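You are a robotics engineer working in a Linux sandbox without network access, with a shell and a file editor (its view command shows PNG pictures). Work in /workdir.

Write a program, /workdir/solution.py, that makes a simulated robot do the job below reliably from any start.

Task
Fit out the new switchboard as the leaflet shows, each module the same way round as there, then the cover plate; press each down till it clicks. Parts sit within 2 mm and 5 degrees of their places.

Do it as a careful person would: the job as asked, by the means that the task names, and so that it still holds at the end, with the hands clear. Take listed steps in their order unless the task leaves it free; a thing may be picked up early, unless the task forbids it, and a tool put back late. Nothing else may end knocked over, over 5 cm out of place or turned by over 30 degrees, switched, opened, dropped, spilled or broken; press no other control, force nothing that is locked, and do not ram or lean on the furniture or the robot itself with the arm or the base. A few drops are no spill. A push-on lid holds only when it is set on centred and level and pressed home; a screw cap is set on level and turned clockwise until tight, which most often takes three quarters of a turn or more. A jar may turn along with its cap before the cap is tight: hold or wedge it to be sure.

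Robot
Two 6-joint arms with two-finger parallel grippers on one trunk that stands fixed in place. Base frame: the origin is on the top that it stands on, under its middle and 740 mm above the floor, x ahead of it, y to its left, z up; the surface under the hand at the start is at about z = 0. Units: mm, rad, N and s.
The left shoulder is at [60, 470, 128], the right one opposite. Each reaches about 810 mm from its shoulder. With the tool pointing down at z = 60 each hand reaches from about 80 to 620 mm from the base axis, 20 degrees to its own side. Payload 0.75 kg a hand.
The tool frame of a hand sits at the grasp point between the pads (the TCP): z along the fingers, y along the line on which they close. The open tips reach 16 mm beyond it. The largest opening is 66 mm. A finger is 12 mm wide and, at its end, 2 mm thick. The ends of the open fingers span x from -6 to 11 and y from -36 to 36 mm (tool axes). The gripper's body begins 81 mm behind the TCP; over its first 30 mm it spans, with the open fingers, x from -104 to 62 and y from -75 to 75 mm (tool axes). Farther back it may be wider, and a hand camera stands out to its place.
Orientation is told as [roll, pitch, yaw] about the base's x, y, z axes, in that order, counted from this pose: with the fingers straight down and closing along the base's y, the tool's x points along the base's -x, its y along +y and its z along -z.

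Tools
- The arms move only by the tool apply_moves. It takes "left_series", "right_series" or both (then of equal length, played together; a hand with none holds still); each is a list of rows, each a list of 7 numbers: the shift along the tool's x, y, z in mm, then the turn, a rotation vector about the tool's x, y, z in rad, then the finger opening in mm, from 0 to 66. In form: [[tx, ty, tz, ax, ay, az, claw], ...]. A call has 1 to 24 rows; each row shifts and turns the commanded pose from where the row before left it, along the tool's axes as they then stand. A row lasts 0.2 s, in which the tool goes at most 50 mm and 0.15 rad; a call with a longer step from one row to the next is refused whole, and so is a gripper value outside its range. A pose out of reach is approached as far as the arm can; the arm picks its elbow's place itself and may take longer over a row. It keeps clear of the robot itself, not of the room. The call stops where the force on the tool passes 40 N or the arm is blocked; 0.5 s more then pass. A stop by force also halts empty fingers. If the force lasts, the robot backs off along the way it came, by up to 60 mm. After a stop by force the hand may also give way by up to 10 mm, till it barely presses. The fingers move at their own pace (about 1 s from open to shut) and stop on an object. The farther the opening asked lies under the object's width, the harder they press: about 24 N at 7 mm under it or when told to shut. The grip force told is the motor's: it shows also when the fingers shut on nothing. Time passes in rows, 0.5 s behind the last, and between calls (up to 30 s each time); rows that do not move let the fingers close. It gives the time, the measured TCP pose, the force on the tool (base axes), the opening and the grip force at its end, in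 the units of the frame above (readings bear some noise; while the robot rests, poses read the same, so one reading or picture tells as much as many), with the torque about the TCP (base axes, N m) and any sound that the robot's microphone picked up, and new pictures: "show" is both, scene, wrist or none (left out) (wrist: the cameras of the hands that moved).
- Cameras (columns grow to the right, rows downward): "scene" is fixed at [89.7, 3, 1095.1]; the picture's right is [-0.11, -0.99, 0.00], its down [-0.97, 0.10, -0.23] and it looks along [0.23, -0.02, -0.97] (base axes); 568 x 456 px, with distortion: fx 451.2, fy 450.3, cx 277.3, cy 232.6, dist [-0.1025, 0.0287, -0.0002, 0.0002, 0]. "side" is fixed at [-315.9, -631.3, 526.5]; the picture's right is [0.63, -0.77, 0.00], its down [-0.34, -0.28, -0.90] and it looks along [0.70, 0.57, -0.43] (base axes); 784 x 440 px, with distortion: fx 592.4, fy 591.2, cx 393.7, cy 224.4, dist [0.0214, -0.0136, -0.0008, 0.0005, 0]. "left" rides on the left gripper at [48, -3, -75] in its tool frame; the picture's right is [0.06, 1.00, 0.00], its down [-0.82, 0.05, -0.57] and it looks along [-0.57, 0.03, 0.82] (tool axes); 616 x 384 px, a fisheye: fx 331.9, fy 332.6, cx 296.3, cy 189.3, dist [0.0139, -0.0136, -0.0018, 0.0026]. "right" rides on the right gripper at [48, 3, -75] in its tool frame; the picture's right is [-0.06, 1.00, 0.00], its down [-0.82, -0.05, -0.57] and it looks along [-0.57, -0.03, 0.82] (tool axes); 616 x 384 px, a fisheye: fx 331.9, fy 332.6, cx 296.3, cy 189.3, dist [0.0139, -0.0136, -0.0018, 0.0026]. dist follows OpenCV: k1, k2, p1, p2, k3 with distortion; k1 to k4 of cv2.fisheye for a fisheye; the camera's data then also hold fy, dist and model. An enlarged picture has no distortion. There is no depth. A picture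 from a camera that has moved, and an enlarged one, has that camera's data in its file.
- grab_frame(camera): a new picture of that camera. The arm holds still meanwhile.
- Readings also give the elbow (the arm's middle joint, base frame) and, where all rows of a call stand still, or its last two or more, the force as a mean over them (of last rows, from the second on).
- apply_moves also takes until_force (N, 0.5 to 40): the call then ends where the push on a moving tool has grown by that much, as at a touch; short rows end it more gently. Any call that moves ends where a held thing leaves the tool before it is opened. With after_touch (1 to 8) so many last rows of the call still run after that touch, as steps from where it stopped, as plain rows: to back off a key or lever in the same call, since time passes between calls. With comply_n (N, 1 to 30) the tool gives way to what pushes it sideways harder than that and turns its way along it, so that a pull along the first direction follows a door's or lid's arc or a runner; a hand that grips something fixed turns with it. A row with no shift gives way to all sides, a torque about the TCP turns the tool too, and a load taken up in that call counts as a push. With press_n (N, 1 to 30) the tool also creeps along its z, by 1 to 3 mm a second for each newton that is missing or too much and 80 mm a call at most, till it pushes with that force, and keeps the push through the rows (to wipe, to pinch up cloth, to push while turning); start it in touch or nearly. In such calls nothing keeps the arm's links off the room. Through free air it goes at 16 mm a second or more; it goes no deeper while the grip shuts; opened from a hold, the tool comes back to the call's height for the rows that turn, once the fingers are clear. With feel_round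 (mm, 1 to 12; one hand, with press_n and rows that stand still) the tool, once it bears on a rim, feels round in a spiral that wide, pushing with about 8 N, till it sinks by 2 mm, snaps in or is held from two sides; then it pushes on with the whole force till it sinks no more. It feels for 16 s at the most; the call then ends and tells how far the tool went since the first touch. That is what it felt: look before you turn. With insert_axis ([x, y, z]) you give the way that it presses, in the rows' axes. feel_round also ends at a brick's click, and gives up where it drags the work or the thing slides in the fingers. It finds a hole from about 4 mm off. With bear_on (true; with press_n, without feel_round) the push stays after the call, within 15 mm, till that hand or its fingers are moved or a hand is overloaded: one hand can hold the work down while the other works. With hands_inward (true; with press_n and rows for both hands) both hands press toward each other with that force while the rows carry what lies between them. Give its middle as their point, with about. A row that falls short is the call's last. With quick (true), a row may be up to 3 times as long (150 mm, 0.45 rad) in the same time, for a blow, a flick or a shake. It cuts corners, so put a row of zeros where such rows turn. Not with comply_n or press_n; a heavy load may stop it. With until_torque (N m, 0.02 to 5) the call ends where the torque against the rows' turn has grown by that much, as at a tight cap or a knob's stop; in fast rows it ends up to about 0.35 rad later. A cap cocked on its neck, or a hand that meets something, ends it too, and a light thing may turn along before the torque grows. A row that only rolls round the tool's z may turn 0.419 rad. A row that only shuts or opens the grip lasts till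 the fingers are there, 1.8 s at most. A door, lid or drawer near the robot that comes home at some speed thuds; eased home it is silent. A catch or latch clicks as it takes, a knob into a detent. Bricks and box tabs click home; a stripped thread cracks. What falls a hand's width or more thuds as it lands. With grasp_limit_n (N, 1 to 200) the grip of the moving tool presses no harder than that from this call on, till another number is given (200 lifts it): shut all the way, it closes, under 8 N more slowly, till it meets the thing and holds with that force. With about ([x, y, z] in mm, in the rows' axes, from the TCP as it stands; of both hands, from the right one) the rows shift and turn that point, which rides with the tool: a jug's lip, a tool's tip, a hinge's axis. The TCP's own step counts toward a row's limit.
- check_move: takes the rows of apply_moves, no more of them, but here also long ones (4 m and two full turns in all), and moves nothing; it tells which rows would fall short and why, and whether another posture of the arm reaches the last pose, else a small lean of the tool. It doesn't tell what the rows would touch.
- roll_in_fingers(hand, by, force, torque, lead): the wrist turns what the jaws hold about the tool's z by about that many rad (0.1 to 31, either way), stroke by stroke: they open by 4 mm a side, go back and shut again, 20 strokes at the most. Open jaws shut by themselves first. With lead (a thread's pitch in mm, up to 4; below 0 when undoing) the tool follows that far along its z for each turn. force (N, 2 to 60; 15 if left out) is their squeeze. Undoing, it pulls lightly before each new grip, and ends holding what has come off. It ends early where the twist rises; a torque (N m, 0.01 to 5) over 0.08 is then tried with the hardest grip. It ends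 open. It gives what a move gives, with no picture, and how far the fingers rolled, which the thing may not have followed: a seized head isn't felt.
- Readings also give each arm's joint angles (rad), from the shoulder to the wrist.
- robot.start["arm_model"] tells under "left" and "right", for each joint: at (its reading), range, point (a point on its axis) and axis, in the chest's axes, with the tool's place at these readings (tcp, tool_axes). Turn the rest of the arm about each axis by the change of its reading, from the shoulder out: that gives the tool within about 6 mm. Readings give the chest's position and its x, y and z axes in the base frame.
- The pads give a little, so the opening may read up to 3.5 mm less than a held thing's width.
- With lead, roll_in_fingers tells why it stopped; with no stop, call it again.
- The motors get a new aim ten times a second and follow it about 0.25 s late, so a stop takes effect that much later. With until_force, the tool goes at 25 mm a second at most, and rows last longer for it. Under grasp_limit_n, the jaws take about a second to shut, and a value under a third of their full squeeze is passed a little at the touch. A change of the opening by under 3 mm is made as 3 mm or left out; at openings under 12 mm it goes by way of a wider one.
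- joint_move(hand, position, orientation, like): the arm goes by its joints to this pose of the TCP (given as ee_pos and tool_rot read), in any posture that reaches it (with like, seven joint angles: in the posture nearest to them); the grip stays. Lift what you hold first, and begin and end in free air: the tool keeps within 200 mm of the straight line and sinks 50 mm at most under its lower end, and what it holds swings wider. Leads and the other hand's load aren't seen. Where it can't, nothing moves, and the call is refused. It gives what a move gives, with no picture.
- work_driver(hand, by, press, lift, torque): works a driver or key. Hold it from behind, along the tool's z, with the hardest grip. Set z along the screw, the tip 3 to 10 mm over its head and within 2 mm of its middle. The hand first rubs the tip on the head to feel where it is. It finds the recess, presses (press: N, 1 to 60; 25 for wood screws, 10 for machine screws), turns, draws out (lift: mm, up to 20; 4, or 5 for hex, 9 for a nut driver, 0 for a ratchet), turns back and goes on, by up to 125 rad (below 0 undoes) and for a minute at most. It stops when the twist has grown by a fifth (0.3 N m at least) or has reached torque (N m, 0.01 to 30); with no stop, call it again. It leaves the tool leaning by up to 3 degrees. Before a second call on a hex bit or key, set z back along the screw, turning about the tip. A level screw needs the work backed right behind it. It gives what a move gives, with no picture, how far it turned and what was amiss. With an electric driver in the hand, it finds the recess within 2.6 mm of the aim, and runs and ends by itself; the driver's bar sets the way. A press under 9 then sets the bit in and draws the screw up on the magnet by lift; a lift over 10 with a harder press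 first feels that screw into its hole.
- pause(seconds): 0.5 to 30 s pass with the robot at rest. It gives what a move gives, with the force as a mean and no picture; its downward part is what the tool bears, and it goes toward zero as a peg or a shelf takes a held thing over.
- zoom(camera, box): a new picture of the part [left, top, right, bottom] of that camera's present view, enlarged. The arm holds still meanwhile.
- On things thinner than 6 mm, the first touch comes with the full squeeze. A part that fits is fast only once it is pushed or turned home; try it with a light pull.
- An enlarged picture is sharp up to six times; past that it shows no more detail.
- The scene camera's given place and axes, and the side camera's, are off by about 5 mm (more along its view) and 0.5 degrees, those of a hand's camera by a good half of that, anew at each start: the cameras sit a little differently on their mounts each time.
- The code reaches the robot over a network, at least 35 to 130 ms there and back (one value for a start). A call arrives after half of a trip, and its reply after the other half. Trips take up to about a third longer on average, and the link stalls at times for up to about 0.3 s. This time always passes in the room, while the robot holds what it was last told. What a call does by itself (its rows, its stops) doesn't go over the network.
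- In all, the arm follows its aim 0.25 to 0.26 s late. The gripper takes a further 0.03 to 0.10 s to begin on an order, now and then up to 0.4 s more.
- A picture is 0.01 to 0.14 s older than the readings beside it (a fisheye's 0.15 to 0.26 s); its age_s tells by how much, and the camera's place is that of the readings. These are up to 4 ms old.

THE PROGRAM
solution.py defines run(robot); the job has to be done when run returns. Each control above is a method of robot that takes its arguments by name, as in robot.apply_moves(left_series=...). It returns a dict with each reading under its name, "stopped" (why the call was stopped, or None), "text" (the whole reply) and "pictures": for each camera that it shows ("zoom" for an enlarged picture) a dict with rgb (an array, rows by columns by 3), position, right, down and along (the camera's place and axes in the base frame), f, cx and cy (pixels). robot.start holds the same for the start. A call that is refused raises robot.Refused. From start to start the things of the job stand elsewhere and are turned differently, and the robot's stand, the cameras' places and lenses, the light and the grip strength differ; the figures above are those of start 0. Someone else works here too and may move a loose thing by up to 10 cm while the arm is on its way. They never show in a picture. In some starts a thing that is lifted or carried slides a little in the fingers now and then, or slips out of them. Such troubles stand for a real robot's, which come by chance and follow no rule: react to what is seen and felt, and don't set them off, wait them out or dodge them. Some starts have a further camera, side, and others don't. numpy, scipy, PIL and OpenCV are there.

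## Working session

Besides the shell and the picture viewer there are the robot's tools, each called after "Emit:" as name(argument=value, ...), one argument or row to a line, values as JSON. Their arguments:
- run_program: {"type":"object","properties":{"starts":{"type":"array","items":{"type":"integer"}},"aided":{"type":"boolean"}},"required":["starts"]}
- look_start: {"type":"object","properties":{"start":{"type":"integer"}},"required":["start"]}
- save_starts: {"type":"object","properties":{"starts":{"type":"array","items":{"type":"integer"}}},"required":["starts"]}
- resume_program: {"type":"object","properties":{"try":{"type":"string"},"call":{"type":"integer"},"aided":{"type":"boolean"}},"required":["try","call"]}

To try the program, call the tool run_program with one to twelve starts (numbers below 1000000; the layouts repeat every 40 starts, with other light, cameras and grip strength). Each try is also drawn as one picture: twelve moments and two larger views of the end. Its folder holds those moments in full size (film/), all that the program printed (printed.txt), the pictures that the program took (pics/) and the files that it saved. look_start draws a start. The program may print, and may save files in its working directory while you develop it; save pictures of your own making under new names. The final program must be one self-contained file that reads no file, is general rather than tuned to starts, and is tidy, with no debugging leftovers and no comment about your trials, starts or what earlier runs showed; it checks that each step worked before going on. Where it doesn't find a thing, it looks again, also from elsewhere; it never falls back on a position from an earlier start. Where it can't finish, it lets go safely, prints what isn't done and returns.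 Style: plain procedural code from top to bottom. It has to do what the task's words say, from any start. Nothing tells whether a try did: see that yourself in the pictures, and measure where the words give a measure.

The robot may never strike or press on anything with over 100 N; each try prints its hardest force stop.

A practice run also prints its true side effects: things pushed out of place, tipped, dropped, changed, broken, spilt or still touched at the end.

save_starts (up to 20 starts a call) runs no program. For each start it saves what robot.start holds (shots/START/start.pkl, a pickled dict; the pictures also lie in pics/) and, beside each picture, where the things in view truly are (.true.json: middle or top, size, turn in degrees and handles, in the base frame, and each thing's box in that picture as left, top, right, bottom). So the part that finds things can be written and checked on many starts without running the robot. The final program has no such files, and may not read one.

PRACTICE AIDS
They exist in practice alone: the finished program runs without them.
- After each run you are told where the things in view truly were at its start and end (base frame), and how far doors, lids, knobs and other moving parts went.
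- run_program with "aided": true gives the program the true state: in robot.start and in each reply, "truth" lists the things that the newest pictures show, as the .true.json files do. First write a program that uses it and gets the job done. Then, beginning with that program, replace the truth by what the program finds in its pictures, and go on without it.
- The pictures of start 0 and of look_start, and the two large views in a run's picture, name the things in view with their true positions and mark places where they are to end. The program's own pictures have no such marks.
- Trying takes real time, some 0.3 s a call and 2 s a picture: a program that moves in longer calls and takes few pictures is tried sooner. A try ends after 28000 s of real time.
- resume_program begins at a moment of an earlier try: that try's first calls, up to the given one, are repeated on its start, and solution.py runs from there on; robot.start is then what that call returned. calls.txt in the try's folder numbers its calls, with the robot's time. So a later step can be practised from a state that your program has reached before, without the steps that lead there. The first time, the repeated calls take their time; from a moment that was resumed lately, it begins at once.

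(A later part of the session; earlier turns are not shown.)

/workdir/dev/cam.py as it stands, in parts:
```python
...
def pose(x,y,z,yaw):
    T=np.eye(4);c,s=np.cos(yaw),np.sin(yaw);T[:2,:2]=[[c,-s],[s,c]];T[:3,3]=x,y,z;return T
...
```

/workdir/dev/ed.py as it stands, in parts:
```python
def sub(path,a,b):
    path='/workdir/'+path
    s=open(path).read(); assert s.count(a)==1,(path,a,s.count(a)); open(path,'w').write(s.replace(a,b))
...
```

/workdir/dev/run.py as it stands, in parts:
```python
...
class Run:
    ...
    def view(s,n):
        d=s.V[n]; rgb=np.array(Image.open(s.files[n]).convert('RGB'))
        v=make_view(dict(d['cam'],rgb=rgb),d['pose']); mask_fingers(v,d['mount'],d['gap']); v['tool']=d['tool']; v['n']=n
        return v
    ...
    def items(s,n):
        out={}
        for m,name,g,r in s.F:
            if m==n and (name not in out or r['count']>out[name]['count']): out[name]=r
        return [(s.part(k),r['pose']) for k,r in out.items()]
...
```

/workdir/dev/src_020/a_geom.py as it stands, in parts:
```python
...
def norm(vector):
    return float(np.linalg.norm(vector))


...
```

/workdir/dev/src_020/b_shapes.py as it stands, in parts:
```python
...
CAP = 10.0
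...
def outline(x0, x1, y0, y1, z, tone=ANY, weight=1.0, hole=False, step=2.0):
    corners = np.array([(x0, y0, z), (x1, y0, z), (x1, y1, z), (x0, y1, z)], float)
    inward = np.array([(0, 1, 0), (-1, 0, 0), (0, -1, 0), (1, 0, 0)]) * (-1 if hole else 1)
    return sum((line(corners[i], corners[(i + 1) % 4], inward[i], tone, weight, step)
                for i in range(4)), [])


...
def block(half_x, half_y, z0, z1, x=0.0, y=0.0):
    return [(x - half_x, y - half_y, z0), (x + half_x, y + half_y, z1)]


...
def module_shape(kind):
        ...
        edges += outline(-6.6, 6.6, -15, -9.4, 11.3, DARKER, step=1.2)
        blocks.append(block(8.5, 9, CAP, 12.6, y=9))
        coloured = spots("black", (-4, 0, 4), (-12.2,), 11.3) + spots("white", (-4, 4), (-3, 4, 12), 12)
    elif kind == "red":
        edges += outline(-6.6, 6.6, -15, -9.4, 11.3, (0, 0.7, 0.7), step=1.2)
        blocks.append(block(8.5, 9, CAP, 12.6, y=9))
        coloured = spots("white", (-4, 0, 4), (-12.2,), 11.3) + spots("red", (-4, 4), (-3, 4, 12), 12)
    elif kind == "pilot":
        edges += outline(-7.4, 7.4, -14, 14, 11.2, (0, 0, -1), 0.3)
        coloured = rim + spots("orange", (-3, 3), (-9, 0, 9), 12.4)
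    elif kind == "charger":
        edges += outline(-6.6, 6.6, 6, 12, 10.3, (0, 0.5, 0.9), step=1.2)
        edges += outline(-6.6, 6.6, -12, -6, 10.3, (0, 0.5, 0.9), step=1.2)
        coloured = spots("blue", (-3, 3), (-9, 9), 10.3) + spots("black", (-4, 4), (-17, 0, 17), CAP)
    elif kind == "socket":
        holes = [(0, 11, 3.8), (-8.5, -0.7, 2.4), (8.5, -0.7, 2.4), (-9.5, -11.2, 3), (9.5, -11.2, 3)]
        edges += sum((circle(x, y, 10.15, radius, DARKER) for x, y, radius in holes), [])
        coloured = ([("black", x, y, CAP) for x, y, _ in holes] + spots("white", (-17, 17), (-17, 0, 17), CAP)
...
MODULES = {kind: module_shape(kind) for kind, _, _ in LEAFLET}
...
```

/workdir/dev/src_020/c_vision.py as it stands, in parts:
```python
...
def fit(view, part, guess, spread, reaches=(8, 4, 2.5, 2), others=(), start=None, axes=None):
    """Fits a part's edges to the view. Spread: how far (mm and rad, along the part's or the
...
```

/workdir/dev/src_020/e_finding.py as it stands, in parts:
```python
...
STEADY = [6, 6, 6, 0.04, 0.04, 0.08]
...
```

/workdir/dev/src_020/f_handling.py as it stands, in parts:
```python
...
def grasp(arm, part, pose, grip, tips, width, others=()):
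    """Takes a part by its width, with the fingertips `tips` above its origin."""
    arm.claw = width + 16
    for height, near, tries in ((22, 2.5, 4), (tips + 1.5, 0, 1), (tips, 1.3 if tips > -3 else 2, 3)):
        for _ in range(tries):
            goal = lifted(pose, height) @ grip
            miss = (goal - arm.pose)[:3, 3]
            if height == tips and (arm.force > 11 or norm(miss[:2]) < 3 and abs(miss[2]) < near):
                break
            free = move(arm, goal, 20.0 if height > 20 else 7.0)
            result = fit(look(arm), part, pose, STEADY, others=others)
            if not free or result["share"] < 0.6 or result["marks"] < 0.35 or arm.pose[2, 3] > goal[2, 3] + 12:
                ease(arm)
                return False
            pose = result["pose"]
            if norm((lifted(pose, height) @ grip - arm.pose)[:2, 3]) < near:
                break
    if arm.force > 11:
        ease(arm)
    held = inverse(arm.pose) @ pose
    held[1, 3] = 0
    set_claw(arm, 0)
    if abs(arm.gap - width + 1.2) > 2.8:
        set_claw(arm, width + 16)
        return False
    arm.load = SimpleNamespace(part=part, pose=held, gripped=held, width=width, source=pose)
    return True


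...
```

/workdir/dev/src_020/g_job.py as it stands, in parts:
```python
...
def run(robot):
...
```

```bash
cd /workdir && python3 - <<'EOF'
exec(open('dev/ed.py').read())
sub('src/b_shapes.py','''        edges += outline(-7.4, 7.4, -14, 14, 11.2, (0, 0, -1), 0.3)
''','''        edges += outline(-7.1, 7.1, -14.15, 14.15, 10.2, (0, 0, -1), 0.3)
        blocks.append(block(7, 14, CAP, 12))
''')
sub('src/f_handling.py','''            if not free or result["share"] < 0.6 or result["marks"] < 0.35 or arm.pose[2, 3] > goal[2, 3] + 12:
''','''            seen = result["share"] > 0.6 and (result["marks"] > 0.35 or height < 20)
            if not free or not seen or arm.pose[2, 3] > goal[2, 3] + 12:
''')
EOF
./build.sh dev/hooks.py dev/trace.py; cat dev/viz.py | head -30; grep -h "pilot" runs/020_*/trace.txt | grep -v "^#[0-9]* grasp" | head -60
```

```text
import sys,pickle,json,glob,time
sys.path.insert(0,'/workdir/dev')
from mont import mont
exec(''.join(open(f).read() for f in sorted(glob.glob('/workdir/src/*.py'))))
np.set_printoptions(precision=2,suppress=True,linewidth=200)
def draw(view,items,gamma=0.75,scale=1,mask=True):
    im=(255*(view['rgb'][:,:,::-1]/255.)**gamma).astype(np.uint8)
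    if mask: im[cv2.morphologyEx(view['free'],cv2.MORPH_GRADIENT,np.ones((2,2),np.uint8))>0]=(255,0,255)
    im=cv2.resize(im,None,fx=scale,fy=scale,interpolation=cv2.INTER_CUBIC)
    for k,(part,pose) in enumerate(items):
        e,t,a,tr,bl=find_edges(view,part,pose,2,[x for j,x in enumerate(items) if j!=k])
        px=project(view,apply(inverse(view['pose'])@pose,e[:,:3]))
        for u,v,w in zip(px+a*bl[:,None]*.3,t,tr):
            cv2.circle(im,tuple(np.round((u+.5)*scale-.5).astype(int)),1 if scale>1 else 0,(0,255,0) if w>.3 and norm(u-v)<1 else (0,0,255),-1)
    return im
def truth(s):
    T={}
    for c in('scene','side','left','right'):
        for x in json.load(open(f'/workdir/shots/{s%40}/pics/000_{c}.true.json'))['things']: T[(x['name'],tuple(x['centre']))]=x
    return list(T.values())
def tpose(s,name,z):
    t=[x for x in truth(s) if x['name']==name][0];return flat(*t['centre'][:2],z,np.radians(t['yaw']))
def show6(T): return np.r_[T[:3,3],np.degrees(Rotation.from_matrix(T[:3,:3]).as_euler('xyz'))]
#243    find in 23 pilot 0.98/m1.00/c1.00/197 [435.2 366.3  21.2   0.7   0.8 -97.7] | 0.84/m0.83/c0.79/169 [437.4 366.4  20.6  -2.4   1.1 -95.9]
#243    find in 26 pilot 0.90/m1.00/c1.00/178 [433.1 367.   20.6   0.2   1.7 -96.6] | 0.83/m0.36/c0.00/167 [440.9 419.8  20.1   0.2   0.6 -97.9]
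#247    find in 247 pilot 0.96/m1.00/c1.00/154 [431.7 366.5  18.7  -0.9   1.2 -97.6] | 0.69/m0.61/c0.00/112 [427.7 367.1  18.3  -0.1   1.3 -97.6]
#250    fit pilot 0.94/m1.00/154 [431.9 365.7  19.7  -0.4   0.5 -97.8]
#253    fit pilot 0.93/m1.00/155 [432.  365.4  19.5  -0.3   0.4 -97.8]
#256    fit pilot 0.90/m0.83/151 [432.  365.2  19.5  -0.4   0.4 -97.9]
#262    fit pilot 0.91/m0.79/134 [284.9 -53.6  94.8   1.2  -0.8   5.5]
#262    fit pilot 0.91/m0.79/134 [284.9 -53.6  94.8   1.2  -0.8   5.5]
#262    fit pilot 0.92/m0.79/135 [284.9 -53.6  94.8   1.2  -0.8   5.5]
#262    fit pilot 0.43/m0.11/62 [285.7 -53.3  91.3   1.    1.    5.5]
#262    fit pilot 0.47/m0.27/69 [285.7 -53.   91.4   1.    0.7   5.5]
#262    fit pilot 0.28/m0.15/41 [287.  -53.2  89.2   1.   -0.5   5.5]
#265    fit pilot 0.95/m0.83/140 [285.8 -49.1  70.9   0.1   0.3   5.4]
#265    fit pilot 0.95/m0.83/140 [285.8 -49.1  70.9   0.1   0.3   5.4]
#265    fit pilot 0.95/m0.81/139 [285.8 -49.1  70.9   0.1   0.3   5.4]
#265    fit pilot 0.63/m0.31/90 [286.4 -48.6  67.2   0.    2.6   5.4]
#265    fit pilot 0.59/m0.29/85 [286.4 -48.6  67.2   0.    2.5   5.3]
#265    fit pilot 0.31/m0.17/39 [287.8 -48.8  65.1   0.1   0.6   5.3]
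#268    fit pilot 0.91/m0.74/133 [283.4 -52.9  78.9  -0.3  -0.1   5.4]
#268    fit pilot 0.91/m0.74/133 [283.4 -52.9  78.9  -0.3  -0.1   5.4]
#268    fit pilot 0.91/m0.74/133 [283.4 -52.9  78.9  -0.3  -0.1   5.4]
#268    fit pilot 0.49/m0.12/70 [284.3 -53.   75.6  -0.6   1.6   5.4]
#268    fit pilot 0.48/m0.13/70 [284.2 -52.7  75.4  -0.6   1.7   5.4]
#268    fit pilot 0.28/m0.19/41 [285.5 -52.7  73.2  -0.5   0.3   5.6]
#201    find in 23 pilot 0.80/m0.26/c0.00/153 [ 265.5  453.    22.     1.1    1.3 -104.1] | 0.74/m0.24/c0.00/133 [ 241.3  349.2   22.7    0.8    0.8 -103.8]
#201    find in 26 pilot 0.87/m1.00/c1.00/173 [ 336.9  381.5   19.7    0.4    1.  -103.4] | 0.83/m0.29/c0.00/165 [ 348.5  433.1   20.5   -0.     0.9 -103.4]
#205    find in 205 pilot 0.95/m1.00/c1.00/159 [ 336.   382.2   21.1    0.4   -0.2 -102.9] | 0.41/m0.26/c0.41/68 [ 336.9  386.7   20.4    0.2    1.5 -103.3]
#208    fit pilot 0.98/m0.98/165 [ 335.7  382.2   21.3    0.3   -0.4 -103.1]
#211    fit pilot 0.91/m0.90/153 [ 335.7  381.8   21.4    0.5   -0.2 -102.9]
#214    fit pilot 0.91/m0.81/151 [ 335.9  381.8   21.6    0.4   -0.4 -103. ]
#219    fit pilot 0.84/m0.55/115 [318.3  40.   95.4  -0.2   0.4 179.4]
#219    fit pilot 0.84/m0.55/115 [318.3  40.   95.4  -0.2   0.4 179.4]
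#219    fit pilot 0.38/m0.29/51 [318.6  40.   93.3  -0.    0.5 179.1]
#219    fit pilot 0.26/m0.00/37 [319.5  39.7  89.3   0.   -0.2 179.4]
#219    fit pilot 0.30/m0.00/43 [318.8  40.   87.6  -0.1   0.1 179.4]
#219    fit pilot 0.17/m0.00/26 [320.2  39.9  88.4  -0.    0.4 179.4]
#222    fit pilot 0.82/m0.50/111 [320.9  39.9  78.1  -0.   -0.1 178.9]
#222    fit pilot 0.82/m0.50/111 [320.9  39.9  78.1  -0.   -0.1 178.9]
#222    fit pilot 0.29/m0.21/39 [321.1  39.9  75.9   0.1  -0.1 178.7]
#222    fit pilot 0.33/m0.00/48 [322.2  40.   72.1   0.1  -0.1 179. ]
#222    fit pilot 0.33/m0.00/49 [322.1  40.   71.8   0.1  -0.1 179. ]
#222    fit pilot 0.31/m0.00/46 [322.1  40.1  69.9   0.2  -2.7 178.9]
#193    find in 126 pilot 0.74/m0.12/c0.00/142 [291.2 349.7  19.9  -0.3   0.5 -98.6] | 0.62/m0.14/c0.00/101 [297.3 348.6  20.3  -0.4   0.4 -98.5]
#193    find in 129 pilot 0.76/m0.11/c0.00/90 [306.5 454.5  18.5   0.6   0.4 -98.9] | 0.65/m0.00/c0.00/106 [298.5 401.7  18.9  -0.    2.5 -99. ]
#200    find in 197 pilot 0.52/m0.44/c0.00/55 [532.6 236.9  21.3   0.5   0.4 -93. ] | 0.46/m0.00/c0.00/42 [179.3  84.9  20.9   0.6  -1.5 -50.1]
#200    find in 200 pilot 0.48/m0.00/c0.00/30 [151.  442.   20.9   0.2   0.7 179.4] | 0.39/m0.00/c0.00/20 [150.8 434.9  21.4  -0.1   0.  179.5]
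#206    find in 203 pilot 0.73/m0.12/c0.00/129 [290.9 349.6  19.5  -0.3   0.5 -98.5] | 0.69/m0.36/c0.00/106 [296.7 348.7  19.4   0.9   0.4 -99. ]
#206    find in 206 pilot 0.66/m0.00/c0.00/107 [290.4 348.7  19.9  -0.9  -1.4 -98.4] | 0.64/m0.00/c0.00/105 [298.  401.6  18.    0.3   1.9 -99.2]
#212    find in 209 pilot 0.58/m0.00/c0.00/98 [474.9 147.7  22.6   0.2  -0.6 -88.5] | 0.55/m0.05/c0.00/74 [477.3 145.7  22.1  -0.2   0.4 -94.9]
#212    find in 212 pilot 0.73/m0.00/c0.00/95 [290.5 347.7  20.1   1.1   0.1 -99.1] | 0.70/m0.33/c0.00/80 [295.2 346.8  20.3   2.2   0.4 -99.1]
#218    find in 215 pilot 0.00/m0.00/c0.00/0 [346.4  -9.7  21.    0.    0.  -48.7] | 0.00/m0.00/c0.00/0 [331.    9.9  21.    0.    0.  -48.7]
#218    find in 218 pilot 0.95/m1.00/c1.00/105 [383.2 387.8  20.8   1.6  -0.4 -98.3] | 0.69/m0.14/c0.00/133 [359.2 233.   20.4   0.7   1.1 -98.3]
#222    find in 222 pilot 1.00/m1.00/c1.00/169 [382.8 388.7  20.5  -0.2   0.4 -98.6] | 0.61/m0.43/c0.00/103 [390.3 388.2  18.8  -0.7   0.3 -98.5]
#225    fit pilot 0.93/m0.74/157 [383.  388.7  21.2  -0.3   0.4 -98.8]
#228    fit pilot 0.83/m0.33/142 [382.8 388.5  21.4  -0.2   0.4 -98.7]
#233    find in 233 pilot 0.99/m1.00/c1.00/167 [383.1 388.6  20.5  -0.2   0.4 -98.9] | 0.63/m0.50/c0.00/106 [388.8 388.1  19.2  -0.3   0.4 -98.9]
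#236    fit pilot 0.91/m0.62/153 [383.  388.7  21.4  -0.2   0.4 -98.7]
#239    fit pilot 0.84/m0.33/143 [382.9 388.5  21.6  -0.2   0.3 -98.8]
#244    find in 244 pilot 1.00/m1.00/c1.00/169 [382.9 388.9  20.5  -0.3   0.5 -98.7] | 0.63/m0.48/c0.00/106 [388.8 388.6  18.8   0.1   0.4 -98.8]
#247    fit pilot 0.95/m1.00/159 [382.9 388.5  21.3  -0.2   0.3 -98.8]
```

```bash
cd /workdir && cat > dev/t_pilot.py <<'EOF'
exec(open('/workdir/dev/run.py').read())
for d in sorted(glob.glob('/workdir/runs/020_*'),key=lambda d:int(d.split('start')[-1])):
    R=Run(d); best={}
    for n,name,g,r in R.F:
        if name=='pilot' and r['share']>0.6 and (r['marks']>0.3) and r.get('colour',1)>0.4 and (n not in best or r['share']>best[n]['share']): best[n]=r
    out=[]
    for n,r in best.items():
        v=R.view(n); q=fit(v,MODULES['pilot'],r['pose'],STEADY,(4,2.5,2))
        dist=norm(v['pose'][:3,3]-r['pose'][:3,3])
        out.append('%d:%.2f/%.2f>%.2f/%.2f(%.1f)'%(dist,r['share'],r['marks'],q['share'],q['marks'],norm(q['pose'][:3,3]-r['pose'][:3,3])))
    print(d.split('_')[-1],' '.join(out[:9]))
EOF
python3 -W ignore dev/t_pilot.py
```

```text
start4 377:0.97/1.00>0.96/1.00(0.6) 366:0.98/1.00>0.98/1.00(1.5) 182:0.95/1.00>0.95/1.00(0.0) 123:0.89/0.76>0.96/1.00(0.0) 100:0.80/0.38>0.93/0.67(0.0) 97:0.79/0.40>0.91/0.52(0.1) 96:0.80/0.33>1.00/0.67(0.1) 96:0.80/0.33>1.00/0.67(0.1) 96:0.80/0.33>1.00/0.67(0.1)
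start8 381:0.94/1.00>0.93/1.00(0.4) 356:0.98/1.00>0.97/1.00(1.6) 180:0.94/0.98>0.95/1.00(0.1) 121:0.98/1.00>0.97/1.00(0.0) 94:0.95/0.81>0.98/0.62(0.0) 94:0.87/0.69>0.94/0.67(0.0) 94:0.90/0.71>0.98/0.67(0.1)
start10 399:0.98/1.00>0.97/1.00(0.1) 372:0.90/1.00>0.89/1.00(0.9) 196:0.96/1.00>0.96/1.00(0.1) 122:0.94/1.00>0.93/0.95(0.0) 98:0.93/1.00>0.92/1.00(0.0) 95:0.90/0.83>0.93/0.86(0.0) 95:0.92/0.79>0.97/1.00(0.1) 95:0.95/0.83>1.00/1.00(0.1) 95:0.91/0.74>0.98/1.00(0.1)
start14 311:0.87/1.00>0.84/1.00(1.1) 188:0.95/1.00>0.94/1.00(0.1) 122:0.98/0.98>0.98/1.00(0.1) 97:0.91/0.90>0.92/1.00(0.1) 96:0.91/0.81>0.95/1.00(0.0) 96:0.84/0.55>0.98/1.00(0.2) 96:0.82/0.50>0.97/0.95(0.1)
start15 254:0.95/1.00>0.94/0.71(0.0) 171:1.00/1.00>1.00/1.00(0.1) 116:0.93/0.74>1.00/1.00(0.0) 91:0.83/0.33>0.99/0.67(0.0) 174:0.99/1.00>0.99/1.00(0.1) 115:0.91/0.62>1.00/1.00(0.0) 91:0.84/0.33>1.00/0.67(0.0) 174:1.00/1.00>1.00/1.00(0.1) 116:0.95/1.00>0.95/1.00(0.0)
start18 291:1.00/1.00>1.00/0.67(0.9) 262:0.90/1.00>0.89/1.00(0.6) 192:0.80/1.00>0.78/1.00(0.2) 130:0.86/1.00>0.85/1.00(0.0) 102:0.96/1.00>0.97/1.00(0.0) 102:0.99/1.00>0.99/1.00(0.0) 102:0.97/1.00>0.97/1.00(0.0)
start21 393:0.92/1.00>0.90/1.00(1.2) 382:0.96/0.88>0.99/1.00(2.3) 188:1.00/1.00>1.00/1.00(0.1) 125:0.93/0.90>0.95/1.00(0.1) 96:0.87/0.57>0.97/1.00(0.1) 95:0.88/0.90>0.89/1.00(0.0) 95:0.94/0.93>0.96/1.00(0.0) 96:0.92/0.86>0.95/1.00(0.0) 143:0.97/0.90>0.99/1.00(0.0)
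start24 362:0.99/1.00>0.99/1.00(0.6) 192:0.89/1.00>0.88/1.00(0.1) 121:0.94/1.00>0.93/1.00(0.0) 97:0.95/0.93>0.95/0.95(0.0) 97:0.84/0.69>0.92/0.95(0.1) 97:0.90/0.74>0.97/1.00(0.0)
start25 253:0.98/1.00>0.89/0.63(0.1) 192:0.96/1.00>0.95/1.00(0.1) 123:0.94/1.00>0.94/1.00(0.0) 99:0.91/0.88>0.92/0.90(0.1) 99:0.84/0.67>0.92/1.00(0.0) 99:0.84/0.62>0.95/1.00(0.0)
start28 334:0.99/1.00>0.99/1.00(0.6) 173:0.98/0.98>0.97/0.96(0.0) 124:0.96/0.93>0.96/0.93(0.0) 121:0.95/0.93>0.94/0.86(0.1) 97:0.96/0.88>0.98/1.00(0.0) 96:0.93/0.79>0.99/1.00(0.0) 96:0.91/0.76>0.98/1.00(0.0)
start37 304:0.82/1.00>0.82/1.00(0.3) 184:0.91/1.00>0.91/1.00(0.1) 118:0.98/1.00>0.97/1.00(0.0) 93:0.93/0.88>0.96/1.00(0.0) 92:0.89/0.71>0.98/1.00(0.0) 92:0.89/0.67>1.00/1.00(0.1)
start39 283:1.00/1.00>1.00/0.67(0.8) 258:0.95/1.00>0.87/0.66(0.1) 193:0.96/1.00>0.91/0.83(0.6) 130:0.99/1.00>0.99/1.00(0.0) 106:0.99/1.00>0.98/1.00(0.0) 102:1.00/1.00>0.98/0.90(0.0) 102:1.00/1.00>0.86/0.33(0.2) 102:0.94/0.83>0.86/0.33(0.1) 102:0.93/0.81>0.86/0.33(0.1)
```

Emit:
run_program(
  starts=[23,27,31,32,33,34,35,36,38,45,52,53],
)

```text
start 23: the program ran to its end; ended at 420 s after 408 calls; force stops 0; side effects: none; picture: runs/021_start23/film.png
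truly, at the start (base frame, mm): switchboard box middle [326.0, -8.0, 24.0], turned -90.0 degrees; white switch module middle [419.0, 403.0, 20.0], turned -90.0 degrees; white switch module middle [333.0, 242.0, 20.0], turned -90.0 degrees; white switch module middle [419.0, 297.0, 20.0], turned -90.0 degrees; white switch module middle [333.0, 403.0, 20.0], turned -90.0 degrees; fan regulator module middle [333.0, 182.0, 24.0], turned -90.0 degrees; pilot lamp module middle [419.0, 350.0, 19.0], turned -90.0 degrees; red switch module middle [333.0, 297.0, 20.0], turned -90.0 degrees; socket module middle [419.0, 182.0, 18.0], turned -90.0 degrees; charger module middle [419.0, 242.0, 18.0], turned -90.0 degrees; blank module middle [333.0, 350.0, 18.0], turned -90.0 degrees; cover plate middle [252.0, -277.0, 19.0], turned 6.0 degrees; cover tray middle [301.0, -328.0, 9.0], turned -84.0 degrees; folded yellow baby t-shirt middle [270.0, -755.0, 30.0], turned -89.0 degrees; module tray middle [376.0, 288.0, 6.0], turned -90.0 degrees; folded yellow baby t-shirt middle [278.0, -752.0, 10.0], turned -91.0 degrees
truly, at the end (base frame, mm): switchboard box middle [326.0, -8.0, 24.0], turned -90.0 degrees; white switch module middle [353.0, 4.0, 45.0], turned -90.0 degrees; white switch module middle [353.0, 27.0, 45.0], turned -90.0 degrees; white switch module middle [353.0, 51.0, 45.0], turned -90.0 degrees; white switch module middle [353.0, -20.0, 45.0], turned -90.0 degrees; fan regulator module middle [353.0, -55.0, 49.0], turned -90.0 degrees; pilot lamp module middle [287.0, 51.0, 44.0], turned -90.0 degrees; red switch module middle [287.0, 28.0, 45.0], turned -90.0 degrees; socket module middle [287.0, -8.0, 43.0], turned -90.0 degrees; charger module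 middle [287.0, -43.0, 43.0], turned -90.0 degrees; blank module middle [287.0, -66.0, 43.0], turned -90.0 degrees; cover plate middle [320.0, -8.0, 51.0], turned -90.0 degrees; cover tray middle [301.0, -328.0, 9.0], turned -84.0 degrees; module tray middle [376.0, 288.0, 6.0], turned -90.0 degrees; folded yellow baby t-shirt middle [270.0, -755.0, 30.0], turned -89.0 degrees; folded yellow baby t-shirt middle [278.0, -752.0, 10.0], turned -91.0 degrees

start 27: the program ran to its end; ended at 496 s after 470 calls; force stops 0; side effects: none; picture: runs/021_start27/film.png
truly, at the start (base frame, mm): switchboard box middle [304.0, -22.0, 24.0], turned -15.0 degrees; white switch module middle [444.0, 366.0, 20.0], turned -91.0 degrees; white switch module middle [356.0, 206.0, 20.0], turned -91.0 degrees; white switch module middle [443.0, 260.0, 20.0], turned -91.0 degrees; white switch module middle [358.0, 367.0, 20.0], turned -91.0 degrees; fan regulator module middle [355.0, 146.0, 24.0], turned -91.0 degrees; pilot lamp module middle [443.0, 313.0, 19.0], turned -91.0 degrees; red switch module middle [357.0, 261.0, 20.0], turned -91.0 degrees; socket module middle [441.0, 145.0, 18.0], turned -91.0 degrees; charger module middle [442.0, 205.0, 18.0], turned -91.0 degrees; blank module middle [358.0, 314.0, 18.0], turned -91.0 degrees; cover plate middle [242.0, -243.0, 15.0], turned 2.0 degrees; module tray middle [399.0, 251.0, 6.0], turned -91.0 degrees; switchboard leaflet middle [618.0, -27.0, 133.0], turned -90.0 degrees; cover tray middle [347.0, -315.0, 9.0], turned -89.0 degrees
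truly, at the end (base frame, mm): switchboard box middle [304.0, -22.0, 24.0], turned -15.0 degrees; white switch module middle [323.0, 1.0, 45.0], turned -15.0 degrees; white switch module middle [255.0, 20.0, 45.0], turned -15.0 degrees; white switch module middle [277.0, 14.0, 45.0], turned -15.0 degrees; white switch module middle [300.0, 7.0, 45.0], turned -15.0 degrees; fan regulator module middle [357.0, -8.0, 49.0], turned -15.0 degrees; pilot lamp module middle [237.0, -44.0, 44.0], turned -15.0 degrees; red switch module middle [260.0, -50.0, 45.0], turned -15.0 degrees; socket module middle [294.0, -59.0, 43.0], turned -15.0 degrees; charger module middle [328.0, -69.0, 43.0], turned -15.0 degrees; blank module middle [351.0, -75.0, 43.0], turned -15.0 degrees; cover plate middle [303.0, -28.0, 51.0], turned -15.0 degrees; cover tray middle [347.0, -316.0, 9.0], turned -88.0 degrees; module tray middle [400.0, 251.0, 6.0], turned -91.0 degrees; folded yellow baby t-shirt middle [270.0, -755.0, 30.0], turned -89.0 degrees; folded yellow baby t-shirt middle [278.0, -752.0, 10.0], turned -91.0 degrees

start 31: the program ran to its end; ended at 679 s after 539 calls; force stops 0; side effects: none; picture: runs/021_start31/film.png
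truly, at the start (base frame, mm): switchboard box middle [346.0, -32.0, 24.0], turned 80.0 degrees; white switch module middle [441.0, 399.0, 20.0], turned -90.0 degrees; white switch module middle [356.0, 238.0, 20.0], turned -90.0 degrees; white switch module middle [442.0, 293.0, 20.0], turned -90.0 degrees; white switch module middle [355.0, 399.0, 20.0], turned -90.0 degrees; fan regulator module middle [356.0, 178.0, 24.0], turned -90.0 degrees; pilot lamp module middle [441.0, 346.0, 19.0], turned -90.0 degrees; red switch module middle [356.0, 293.0, 20.0], turned -90.0 degrees; socket module middle [442.0, 178.0, 18.0], turned -90.0 degrees; charger module middle [442.0, 238.0, 18.0], turned -90.0 degrees; blank module middle [355.0, 346.0, 18.0], turned -90.0 degrees; cover plate middle [359.0, -417.0, 22.0], turned 94.0 degrees; module tray middle [399.0, 284.0, 6.0], turned -90.0 degrees; switchboard leaflet middle [622.0, -31.0, 133.0], turned -91.0 degrees; cover tray middle [353.0, -319.0, 9.0], turned -92.0 degrees
truly, at the end (base frame, mm): switchboard box middle [346.0, -32.0, 24.0], turned 80.0 degrees; white switch module middle [317.0, -39.0, 45.0], turned 80.0 degrees; white switch module middle [313.0, -62.0, 45.0], turned 80.0 degrees; white switch module middle [308.0, -85.0, 45.0], turned 80.0 degrees; white switch module middle [321.0, -16.0, 45.0], turned 80.0 degrees; fan regulator module middle [328.0, 19.0, 49.0], turned 80.0 degrees; pilot lamp module middle [373.0, -97.0, 44.0], turned 80.0 degrees; red switch module middle [378.0, -74.0, 45.0], turned 80.0 degrees; socket module middle [384.0, -39.0, 43.0], turned 80.0 degrees; charger module middle [390.0, -4.0, 43.0], turned 80.0 degrees; blank module middle [395.0, 19.0,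 43.0], turned 80.0 degrees; cover plate middle [351.0, -33.0, 51.0], turned 79.0 degrees; cover tray middle [358.0, -317.0, 9.0], turned -91.0 degrees; module tray middle [399.0, 284.0, 6.0], turned -90.0 degrees; folded yellow baby t-shirt middle [270.0, -755.0, 30.0], turned -89.0 degrees; folded yellow baby t-shirt middle [278.0, -752.0, 10.0], turned -91.0 degrees

start 32: the program ran to its end; ended at 558 s after 447 calls; force stops 0; side effects: none; picture: runs/021_start32/film.png
truly, at the start (base frame, mm): switchboard box middle [234.0, -29.0, 24.0], turned 68.0 degrees; white switch module middle [443.0, 403.0, 20.0], turned -94.0 degrees; white switch module middle [346.0, 248.0, 20.0], turned -94.0 degrees; white switch module middle [436.0, 297.0, 20.0], turned -94.0 degrees; white switch module middle [357.0, 408.0, 20.0], turned -94.0 degrees; fan regulator module middle [342.0, 188.0, 24.0], turned -94.0 degrees; pilot lamp module middle [439.0, 350.0, 19.0], turned -94.0 degrees; red switch module middle [350.0, 303.0, 20.0], turned -94.0 degrees; socket module middle [428.0, 182.0, 18.0], turned -94.0 degrees; charger module middle [432.0, 242.0, 18.0], turned -94.0 degrees; blank module middle [353.0, 355.0, 18.0], turned -94.0 degrees; cover plate middle [300.0, -400.0, 21.0], turned 97.0 degrees; cover tray middle [323.0, -335.0, 9.0], turned -86.0 degrees; module tray middle [392.0, 291.0, 6.0], turned -94.0 degrees; folded yellow baby t-shirt middle [270.0, -755.0, 30.0], turned -89.0 degrees; folded yellow baby t-shirt middle [278.0, -752.0, 10.0], turned -91.0 degrees
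truly, at the end (base frame, mm): switchboard box middle [234.0, -29.0, 24.0], turned 68.0 degrees; white switch module middle [205.0, -29.0, 45.0], turned 67.0 degrees; white switch module middle [196.0, -51.0, 45.0], turned 67.0 degrees; white switch module middle [187.0, -73.0, 45.0], turned 68.0 degrees; white switch module middle [214.0, -8.0, 45.0], turned 67.0 degrees; fan regulator module middle [228.0, 25.0, 49.0], turned 67.0 degrees; pilot lamp module middle [248.0, -98.0, 44.0], turned 68.0 degrees; red switch module middle [257.0, -76.0, 45.0], turned 68.0 degrees; socket module middle [271.0, -44.0, 43.0], turned 68.0 degrees; charger module middle [284.0, -11.0, 43.0], turned 68.0 degrees; blank module middle [293.0, 11.0, 43.0], turned 68.0 degrees; cover plate middle [240.0, -31.0, 51.0], turned 68.0 degrees; cover tray middle [323.0, -335.0, 9.0], turned -86.0 degrees; module tray middle [392.0, 291.0, 6.0], turned -94.0 degrees; folded yellow baby t-shirt middle [270.0, -755.0, 30.0], turned -89.0 degrees; folded yellow baby t-shirt middle [278.0, -752.0, 10.0], turned -91.0 degrees

start 33: the program ran to its end; ended at 728 s after 627 calls; force stops 0; side effects: none; picture: runs/021_start33/film.png
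truly, at the start (base frame, mm): switchboard box middle [306.0, -51.0, 24.0], turned 9.0 degrees; white switch module middle [440.0, 383.0, 20.0], turned -98.0 degrees; white switch module middle [334.0, 235.0, 20.0], turned -98.0 degrees; white switch module middle [427.0, 278.0, 20.0], turned -98.0 degrees; white switch module middle [355.0, 395.0, 20.0], turned -98.0 degrees; fan regulator module middle [326.0, 175.0, 24.0], turned -98.0 degrees; pilot lamp module middle [434.0, 331.0, 19.0], turned -98.0 degrees; red switch module middle [341.0, 289.0, 20.0], turned -98.0 degrees; socket module middle [412.0, 164.0, 18.0], turned -98.0 degrees; charger module middle [419.0, 224.0, 18.0], turned -98.0 degrees; blank module middle [348.0, 342.0, 18.0], turned -98.0 degrees; cover plate middle [360.0, -394.0, 21.0], turned 48.0 degrees; module tray middle [383.0, 275.0, 6.0], turned -98.0 degrees; switchboard leaflet middle [618.0, -13.0, 133.0], turned -90.0 degrees; cover tray middle [356.0, -319.0, 9.0], turned -73.0 degrees
truly, at the end (base frame, mm): switchboard box middle [306.0, -51.0, 24.0], turned 9.0 degrees; white switch module middle [244.0, -34.0, 45.0], turned 9.0 degrees; white switch module middle [267.0, -30.0, 45.0], turned 10.0 degrees; white switch module middle [290.0, -26.0, 45.0], turned 9.0 degrees; white switch module middle [313.0, -23.0, 45.0], turned 9.0 degrees; fan regulator module middle [348.0, -17.0, 49.0], turned 9.0 degrees; pilot lamp module middle [255.0, -99.0, 44.0], turned 9.0 degrees; red switch module middle [278.0, -95.0, 45.0], turned 9.0 degrees; socket module middle [313.0, -90.0, 43.0], turned 9.0 degrees; charger module middle [347.0, -84.0, 43.0], turned 9.0 degrees; blank module middle [370.0, -80.0, 43.0],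 turned 9.0 degrees; cover plate middle [307.0, -57.0, 51.0], turned 9.0 degrees; cover tray middle [354.0, -317.0, 9.0], turned -73.0 degrees; module tray middle [383.0, 275.0, 6.0], turned -98.0 degrees; folded yellow baby t-shirt middle [270.0, -755.0, 30.0], turned -89.0 degrees; folded yellow baby t-shirt middle [278.0, -752.0, 10.0], turned -91.0 degrees

start 34: the program ran to its end; ended at 486 s after 423 calls; force stops 0; side effects: none; picture: runs/021_start34/film.png
truly, at the start (base frame, mm): switchboard box middle [305.0, -16.0, 24.0], turned 167.0 degrees; white switch module middle [444.0, 401.0, 20.0], turned -88.0 degrees; white switch module middle [363.0, 237.0, 20.0], turned -88.0 degrees; white switch module middle [448.0, 295.0, 20.0], turned -88.0 degrees; white switch module middle [358.0, 398.0, 20.0], turned -88.0 degrees; fan regulator module middle [365.0, 177.0, 24.0], turned -88.0 degrees; pilot lamp module middle [446.0, 348.0, 19.0], turned -88.0 degrees; red switch module middle [362.0, 292.0, 20.0], turned -88.0 degrees; socket module middle [451.0, 180.0, 18.0], turned -88.0 degrees; charger module middle [449.0, 240.0, 18.0], turned -88.0 degrees; blank module middle [360.0, 345.0, 18.0], turned -88.0 degrees; cover plate middle [363.0, -386.0, 22.0], turned -69.0 degrees; module tray middle [405.0, 284.0, 6.0], turned -88.0 degrees; cover tray middle [349.0, -292.0, 9.0], turned -96.0 degrees; switchboard leaflet middle [631.0, -34.0, 133.0], turned -89.0 degrees
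truly, at the end (base frame, mm): switchboard box middle [305.0, -17.0, 24.0], turned 167.0 degrees; white switch module middle [333.0, -52.0, 45.0], turned 166.0 degrees; white switch module middle [355.0, -57.0, 45.0], turned 166.0 degrees; white switch module middle [287.0, -41.0, 45.0], turned 166.0 degrees; white switch module middle [310.0, -46.0, 45.0], turned 166.0 degrees; fan regulator module middle [253.0, -33.0, 49.0], turned 167.0 degrees; pilot lamp module middle [371.0, 7.0, 44.0], turned 166.0 degrees; red switch module middle [348.0, 12.0, 45.0], turned 167.0 degrees; socket module middle [314.0, 21.0, 43.0], turned 167.0 degrees; charger module middle [279.0, 29.0, 43.0], turned 166.0 degrees; blank module middle [256.0, 34.0, 43.0], turned 167.0 degrees; cover plate middle [306.0, -11.0, 51.0], turned -13.0 degrees; cover tray middle [352.0, -288.0, 9.0], turned -97.0 degrees; module tray middle [405.0, 284.0, 6.0], turned -88.0 degrees; folded yellow baby t-shirt middle [270.0, -755.0, 30.0], turned -89.0 degrees; folded yellow baby t-shirt middle [278.0, -752.0, 10.0], turned -91.0 degrees

start 35: the program ran to its end; ended at 570 s after 468 calls; force stops 0; side effects: none; picture: runs/021_start35/film.png
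truly, at the start (base frame, mm): switchboard box middle [345.0, -5.0, 24.0], turned -168.0 degrees; white switch module middle [449.0, 392.0, 20.0], turned -93.0 degrees; white switch module middle [355.0, 236.0, 20.0], turned -93.0 degrees; white switch module middle [444.0, 287.0, 20.0], turned -93.0 degrees; white switch module middle [363.0, 397.0, 20.0], turned -93.0 degrees; fan regulator module middle [352.0, 176.0, 24.0], turned -93.0 degrees; pilot lamp module middle [446.0, 340.0, 19.0], turned -93.0 degrees; red switch module middle [358.0, 291.0, 20.0], turned -93.0 degrees; socket module middle [438.0, 172.0, 18.0], turned -93.0 degrees; charger module middle [441.0, 232.0, 18.0], turned -93.0 degrees; blank module middle [360.0, 344.0, 18.0], turned -93.0 degrees; cover plate middle [335.0, -335.0, 21.0], turned 66.0 degrees; cover tray middle [309.0, -272.0, 9.0], turned -103.0 degrees; module tray middle [400.0, 280.0, 6.0], turned -93.0 degrees; switchboard leaflet middle [627.0, -57.0, 133.0], turned -89.0 degrees
truly, at the end (base frame, mm): switchboard box middle [345.0, -5.0, 24.0], turned -168.0 degrees; white switch module middle [362.0, -29.0, 45.0], turned -168.0 degrees; white switch module middle [408.0, -19.0, 45.0], turned -168.0 degrees; white switch module middle [385.0, -24.0, 45.0], turned -168.0 degrees; white switch module middle [339.0, -34.0, 45.0], turned -168.0 degrees; fan regulator module middle [305.0, -42.0, 49.0], turned -168.0 degrees; pilot lamp module middle [394.0, 45.0, 44.0], turned -168.0 degrees; red switch module middle [371.0, 40.0, 45.0], turned -167.0 degrees; socket module middle [337.0, 33.0, 43.0], turned -168.0 degrees; charger module middle [302.0, 25.0, 43.0], turned -168.0 degrees; blank module middle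 [279.0, 20.0, 43.0], turned -167.0 degrees; cover plate middle [335.0, -335.0, 21.0], turned 66.0 degrees; cover tray middle [309.0, -272.0, 9.0], turned -103.0 degrees; module tray middle [400.0, 280.0, 6.0], turned -93.0 degrees; folded yellow baby t-shirt middle [270.0, -755.0, 30.0], turned -89.0 degrees; folded yellow baby t-shirt middle [278.0, -752.0, 10.0], turned -91.0 degrees
Not done: the cover plate is not fitted

start 36: the program ran to its end; ended at 653 s after 572 calls; force stops 0; side effects: none; picture: runs/021_start36/film.png
truly, at the start (base frame, mm): switchboard box middle [307.0, -38.0, 24.0], turned -171.0 degrees; white switch module middle [425.0, 346.0, 20.0], turned -95.0 degrees; white switch module middle [325.0, 193.0, 20.0], turned -95.0 degrees; white switch module middle [415.0, 240.0, 20.0], turned -95.0 degrees; white switch module middle [339.0, 354.0, 20.0], turned -95.0 degrees; fan regulator module middle [319.0, 134.0, 24.0], turned -95.0 degrees; pilot lamp module middle [420.0, 293.0, 19.0], turned -95.0 degrees; red switch module middle [330.0, 248.0, 20.0], turned -95.0 degrees; socket module middle [405.0, 126.0, 18.0], turned -95.0 degrees; charger module middle [410.0, 186.0, 18.0], turned -95.0 degrees; blank module middle [335.0, 301.0, 18.0], turned -95.0 degrees; cover plate middle [383.0, -394.0, 18.0], turned -153.0 degrees; module tray middle [372.0, 235.0, 6.0], turned -95.0 degrees; switchboard leaflet middle [624.0, -42.0, 133.0], turned -89.0 degrees; cover tray middle [307.0, -381.0, 9.0], turned -68.0 degrees
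truly, at the end (base frame, mm): switchboard box middle [307.0, -38.0, 24.0], turned -171.0 degrees; white switch module middle [322.0, -63.0, 45.0], turned -171.0 degrees; white switch module middle [346.0, -59.0, 45.0], turned -171.0 degrees; white switch module middle [299.0, -66.0, 45.0], turned -172.0 degrees; white switch module middle [369.0, -56.0, 45.0], turned -171.0 degrees; fan regulator module middle [264.0, -72.0, 49.0], turned -171.0 degrees; pilot lamp module middle [359.0, 9.0, 44.0], turned -171.0 degrees; red switch module middle [336.0, 6.0, 45.0], turned -172.0 degrees; socket module middle [301.0, 1.0, 43.0], turned -171.0 degrees; charger module middle [266.0, -5.0, 43.0], turned -171.0 degrees; blank module middle [243.0, -8.0, 43.0], turned -172.0 degrees; cover plate middle [306.0, -32.0, 51.0], turned 9.0 degrees; cover tray middle [307.0, -381.0, 9.0], turned -68.0 degrees; module tray middle [372.0, 235.0, 6.0], turned -95.0 degrees; folded yellow baby t-shirt middle [270.0, -755.0, 30.0], turned -89.0 degrees; folded yellow baby t-shirt middle [278.0, -752.0, 10.0], turned -91.0 degrees

start 38: the program ran to its end; ended at 478 s after 441 calls; force stops 0; side effects: none; picture: runs/021_start38/film.png
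truly, at the start (base frame, mm): switchboard box middle [374.0, 11.0, 24.0], turned 177.0 degrees; white switch module middle [400.0, 401.0, 20.0], turned -83.0 degrees; white switch module middle [334.0, 231.0, 20.0], turned -83.0 degrees; white switch module middle [412.0, 296.0, 20.0], turned -83.0 degrees; white switch module middle [314.0, 391.0, 20.0], turned -83.0 degrees; fan regulator module middle [341.0, 171.0, 24.0], turned -83.0 degrees; pilot lamp module middle [406.0, 348.0, 19.0], turned -83.0 degrees; red switch module middle [327.0, 286.0, 20.0], turned -83.0 degrees; socket module middle [426.0, 182.0, 18.0], turned -83.0 degrees; charger module middle [419.0, 241.0, 18.0], turned -83.0 degrees; blank module middle [321.0, 338.0, 18.0], turned -83.0 degrees; cover plate middle [283.0, -226.0, 18.0], turned -176.0 degrees; module tray middle [371.0, 282.0, 6.0], turned -83.0 degrees; switchboard leaflet middle [625.0, -25.0, 133.0], turned -89.0 degrees; cover tray middle [311.0, -344.0, 9.0], turned -87.0 degrees
truly, at the end (base frame, mm): switchboard box middle [374.0, 11.0, 24.0], turned 177.0 degrees; white switch module middle [360.0, -15.0, 45.0], turned 177.0 degrees; white switch module middle [431.0, -19.0, 45.0], turned 177.0 degrees; white switch module middle [407.0, -18.0, 45.0], turned 177.0 degrees; white switch module middle [384.0, -17.0, 45.0], turned 176.0 degrees; fan regulator module middle [325.0, -13.0, 49.0], turned 177.0 degrees; pilot lamp module middle [435.0, 46.0, 44.0], turned 177.0 degrees; red switch module middle [411.0, 48.0, 45.0], turned 176.0 degrees; socket module middle [376.0, 50.0, 43.0], turned 177.0 degrees; charger module middle [341.0, 52.0, 43.0], turned 177.0 degrees; blank module middle [317.0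, 53.0, 43.0], turned 176.0 degrees; cover plate middle [374.0, 17.0, 51.0], turned -3.0 degrees; cover tray middle [311.0, -349.0, 9.0], turned -87.0 degrees; module tray middle [371.0, 282.0, 6.0], turned -83.0 degrees; folded yellow baby t-shirt middle [270.0, -755.0, 30.0], turned -89.0 degrees; folded yellow baby t-shirt middle [278.0, -752.0, 10.0], turned -91.0 degrees

start 45: the program ran to its end; ended at 657 s after 590 calls; force stops 0; side effects: none; picture: runs/021_start45/film.png
truly, at the start (base frame, mm): switchboard box middle [349.0, -54.0, 24.0], turned 4.0 degrees; white switch module middle [430.0, 386.0, 20.0], turned -95.0 degrees; white switch module middle [331.0, 232.0, 20.0], turned -95.0 degrees; white switch module middle [421.0, 280.0, 20.0], turned -95.0 degrees; white switch module middle [344.0, 393.0, 20.0], turned -95.0 degrees; fan regulator module middle [326.0, 173.0, 24.0], turned -95.0 degrees; pilot lamp module middle [426.0, 333.0, 19.0], turned -95.0 degrees; red switch module middle [335.0, 287.0, 20.0], turned -95.0 degrees; socket module middle [412.0, 166.0, 18.0], turned -95.0 degrees; charger module middle [417.0, 225.0, 18.0], turned -95.0 degrees; blank module middle [340.0, 340.0, 18.0], turned -95.0 degrees; cover plate middle [291.0, -362.0, 19.0], turned 35.0 degrees; module tray middle [378.0, 275.0, 6.0], turned -95.0 degrees; switchboard leaflet middle [621.0, -20.0, 133.0], turned -88.0 degrees; cover tray middle [375.0, -370.0, 9.0], turned -102.0 degrees
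truly, at the end (base frame, mm): switchboard box middle [349.0, -54.0, 24.0], turned 4.0 degrees; white switch module middle [335.0, -28.0, 45.0], turned 4.0 degrees; white switch module middle [312.0, -29.0, 45.0], turned 4.0 degrees; white switch module middle [288.0, -31.0, 45.0], turned 4.0 degrees; white switch module middle [359.0, -26.0, 45.0], turned 5.0 degrees; fan regulator module middle [394.0, -23.0, 49.0], turned 4.0 degrees; pilot lamp module middle [294.0, -97.0, 44.0], turned 4.0 degrees; red switch module middle [317.0, -95.0, 45.0], turned 4.0 degrees; socket module middle [352.0, -93.0, 43.0], turned 4.0 degrees; charger module middle [387.0, -90.0, 43.0], turned 5.0 degrees; blank module middle [411.0, -88.0, 43.0], turned 5.0 degrees; cover plate middle [350.0, -60.0, 51.0], turned 5.0 degrees; cover tray middle [380.0, -371.0, 9.0], turned -102.0 degrees; module tray middle [378.0, 275.0, 6.0], turned -95.0 degrees; folded yellow baby t-shirt middle [270.0, -755.0, 30.0], turned -89.0 degrees; folded yellow baby t-shirt middle [278.0, -752.0, 10.0], turned -91.0 degrees

start 52: the program ran to its end; ended at 531 s after 450 calls; force stops 0; side effects: none; picture: runs/021_start52/film.png
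truly, at the start (base frame, mm): switchboard box middle [195.0, 25.0, 24.0], turned 103.0 degrees; white switch module middle [313.0, 435.0, 20.0], turned -90.0 degrees; white switch module middle [227.0, 274.0, 20.0], turned -90.0 degrees; white switch module middle [313.0, 329.0, 20.0], turned -90.0 degrees; white switch module middle [227.0, 435.0, 20.0], turned -90.0 degrees; fan regulator module middle [227.0, 214.0, 24.0], turned -90.0 degrees; pilot lamp module middle [313.0, 382.0, 19.0], turned -90.0 degrees; red switch module middle [227.0, 329.0, 20.0], turned -90.0 degrees; socket module middle [313.0, 214.0, 18.0], turned -90.0 degrees; charger module middle [313.0, 274.0, 18.0], turned -90.0 degrees; blank module middle [227.0, 382.0, 18.0], turned -90.0 degrees; cover plate middle [260.0, -344.0, 21.0], turned -28.0 degrees; module tray middle [270.0, 320.0, 6.0], turned -90.0 degrees; cover tray middle [264.0, -278.0, 9.0], turned -78.0 degrees; folded yellow baby t-shirt middle [170.0, -705.0, 30.0], turned -89.0 degrees; folded yellow baby t-shirt middle [178.0, -702.0, 10.0], turned -91.0 degrees
truly, at the end (base frame, mm): switchboard box middle [195.0, 25.0, 24.0], turned 103.0 degrees; white switch module middle [166.0, 30.0, 45.0], turned 103.0 degrees; white switch module middle [182.0, -39.0, 45.0], turned 103.0 degrees; white switch module middle [177.0, -16.0, 45.0], turned 103.0 degrees; white switch module middle [171.0, 7.0, 45.0], turned 103.0 degrees; fan regulator module middle [158.0, 64.0, 49.0], turned 103.0 degrees; pilot lamp module middle [246.0, -24.0, 44.0], turned 103.0 degrees; red switch module middle [241.0, -1.0, 45.0], turned 103.0 degrees; socket module middle [233.0, 33.0, 43.0], turned 103.0 degrees; charger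 module middle [225.0, 68.0, 43.0], turned 103.0 degrees; blank module middle [220.0, 91.0, 43.0], turned 103.0 degrees; cover plate middle [201.0, 26.0, 51.0], turned -77.0 degrees; module tray middle [270.0, 320.0, 6.0], turned -90.0 degrees; cover tray middle [264.0, -278.0, 9.0], turned -78.0 degrees; folded yellow baby t-shirt middle [170.0, -705.0, 30.0], turned -89.0 degrees; folded yellow baby t-shirt middle [178.0, -702.0, 10.0], turned -91.0 degrees

start 53: the program ran to its end; ended at 474 s after 430 calls; force stops 0; side effects: none; picture: runs/021_start53/film.png
truly, at the start (base frame, mm): switchboard box middle [251.0, -32.0, 24.0], turned -69.0 degrees; white switch module middle [410.0, 410.0, 20.0], turned -86.0 degrees; white switch module middle [337.0, 243.0, 20.0], turned -86.0 degrees; white switch module middle [418.0, 304.0, 20.0], turned -86.0 degrees; white switch module middle [325.0, 404.0, 20.0], turned -86.0 degrees; fan regulator module middle [341.0, 183.0, 24.0], turned -86.0 degrees; pilot lamp module middle [414.0, 357.0, 19.0], turned -86.0 degrees; red switch module middle [333.0, 298.0, 20.0], turned -86.0 degrees; socket module middle [427.0, 190.0, 18.0], turned -86.0 degrees; charger module middle [422.0, 250.0, 18.0], turned -86.0 degrees; blank module middle [329.0, 351.0, 18.0], turned -86.0 degrees; cover plate middle [441.0, -391.0, 21.0], turned 105.0 degrees; module tray middle [376.0, 292.0, 6.0], turned -86.0 degrees; switchboard leaflet middle [631.0, -22.0, 133.0], turned -90.0 degrees; cover tray middle [354.0, -344.0, 9.0], turned -72.0 degrees
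truly, at the end (base frame, mm): switchboard box middle [251.0, -32.0, 24.0], turned -69.0 degrees; white switch module middle [272.0, -12.0, 45.0], turned -69.0 degrees; white switch module middle [255.0, 32.0, 45.0], turned -69.0 degrees; white switch module middle [264.0, 10.0, 45.0], turned -69.0 degrees; white switch module middle [281.0, -34.0, 45.0], turned -69.0 degrees; fan regulator module middle [293.0, -66.0, 49.0], turned -69.0 degrees; pilot lamp module middle [193.0, 8.0, 44.0], turned -69.0 degrees; red switch module middle [202.0, -14.0, 45.0], turned -69.0 degrees; socket module middle [215.0, -47.0, 43.0], turned -69.0 degrees; charger module middle [228.0, -79.0, 43.0], turned -69.0 degrees; blank module middle [236.0, -101.0, 43.0], turned -69.0 degrees; cover plate middle [246.0, -35.0, 51.0], turned -69.0 degrees; cover tray middle [354.0, -344.0, 9.0], turned -72.0 degrees; module tray middle [376.0, 292.0, 6.0], turned -86.0 degrees; folded yellow baby t-shirt middle [270.0, -755.0, 30.0], turned -89.0 degrees; folded yellow baby t-shirt middle [278.0, -752.0, 10.0], turned -91.0 degrees
```

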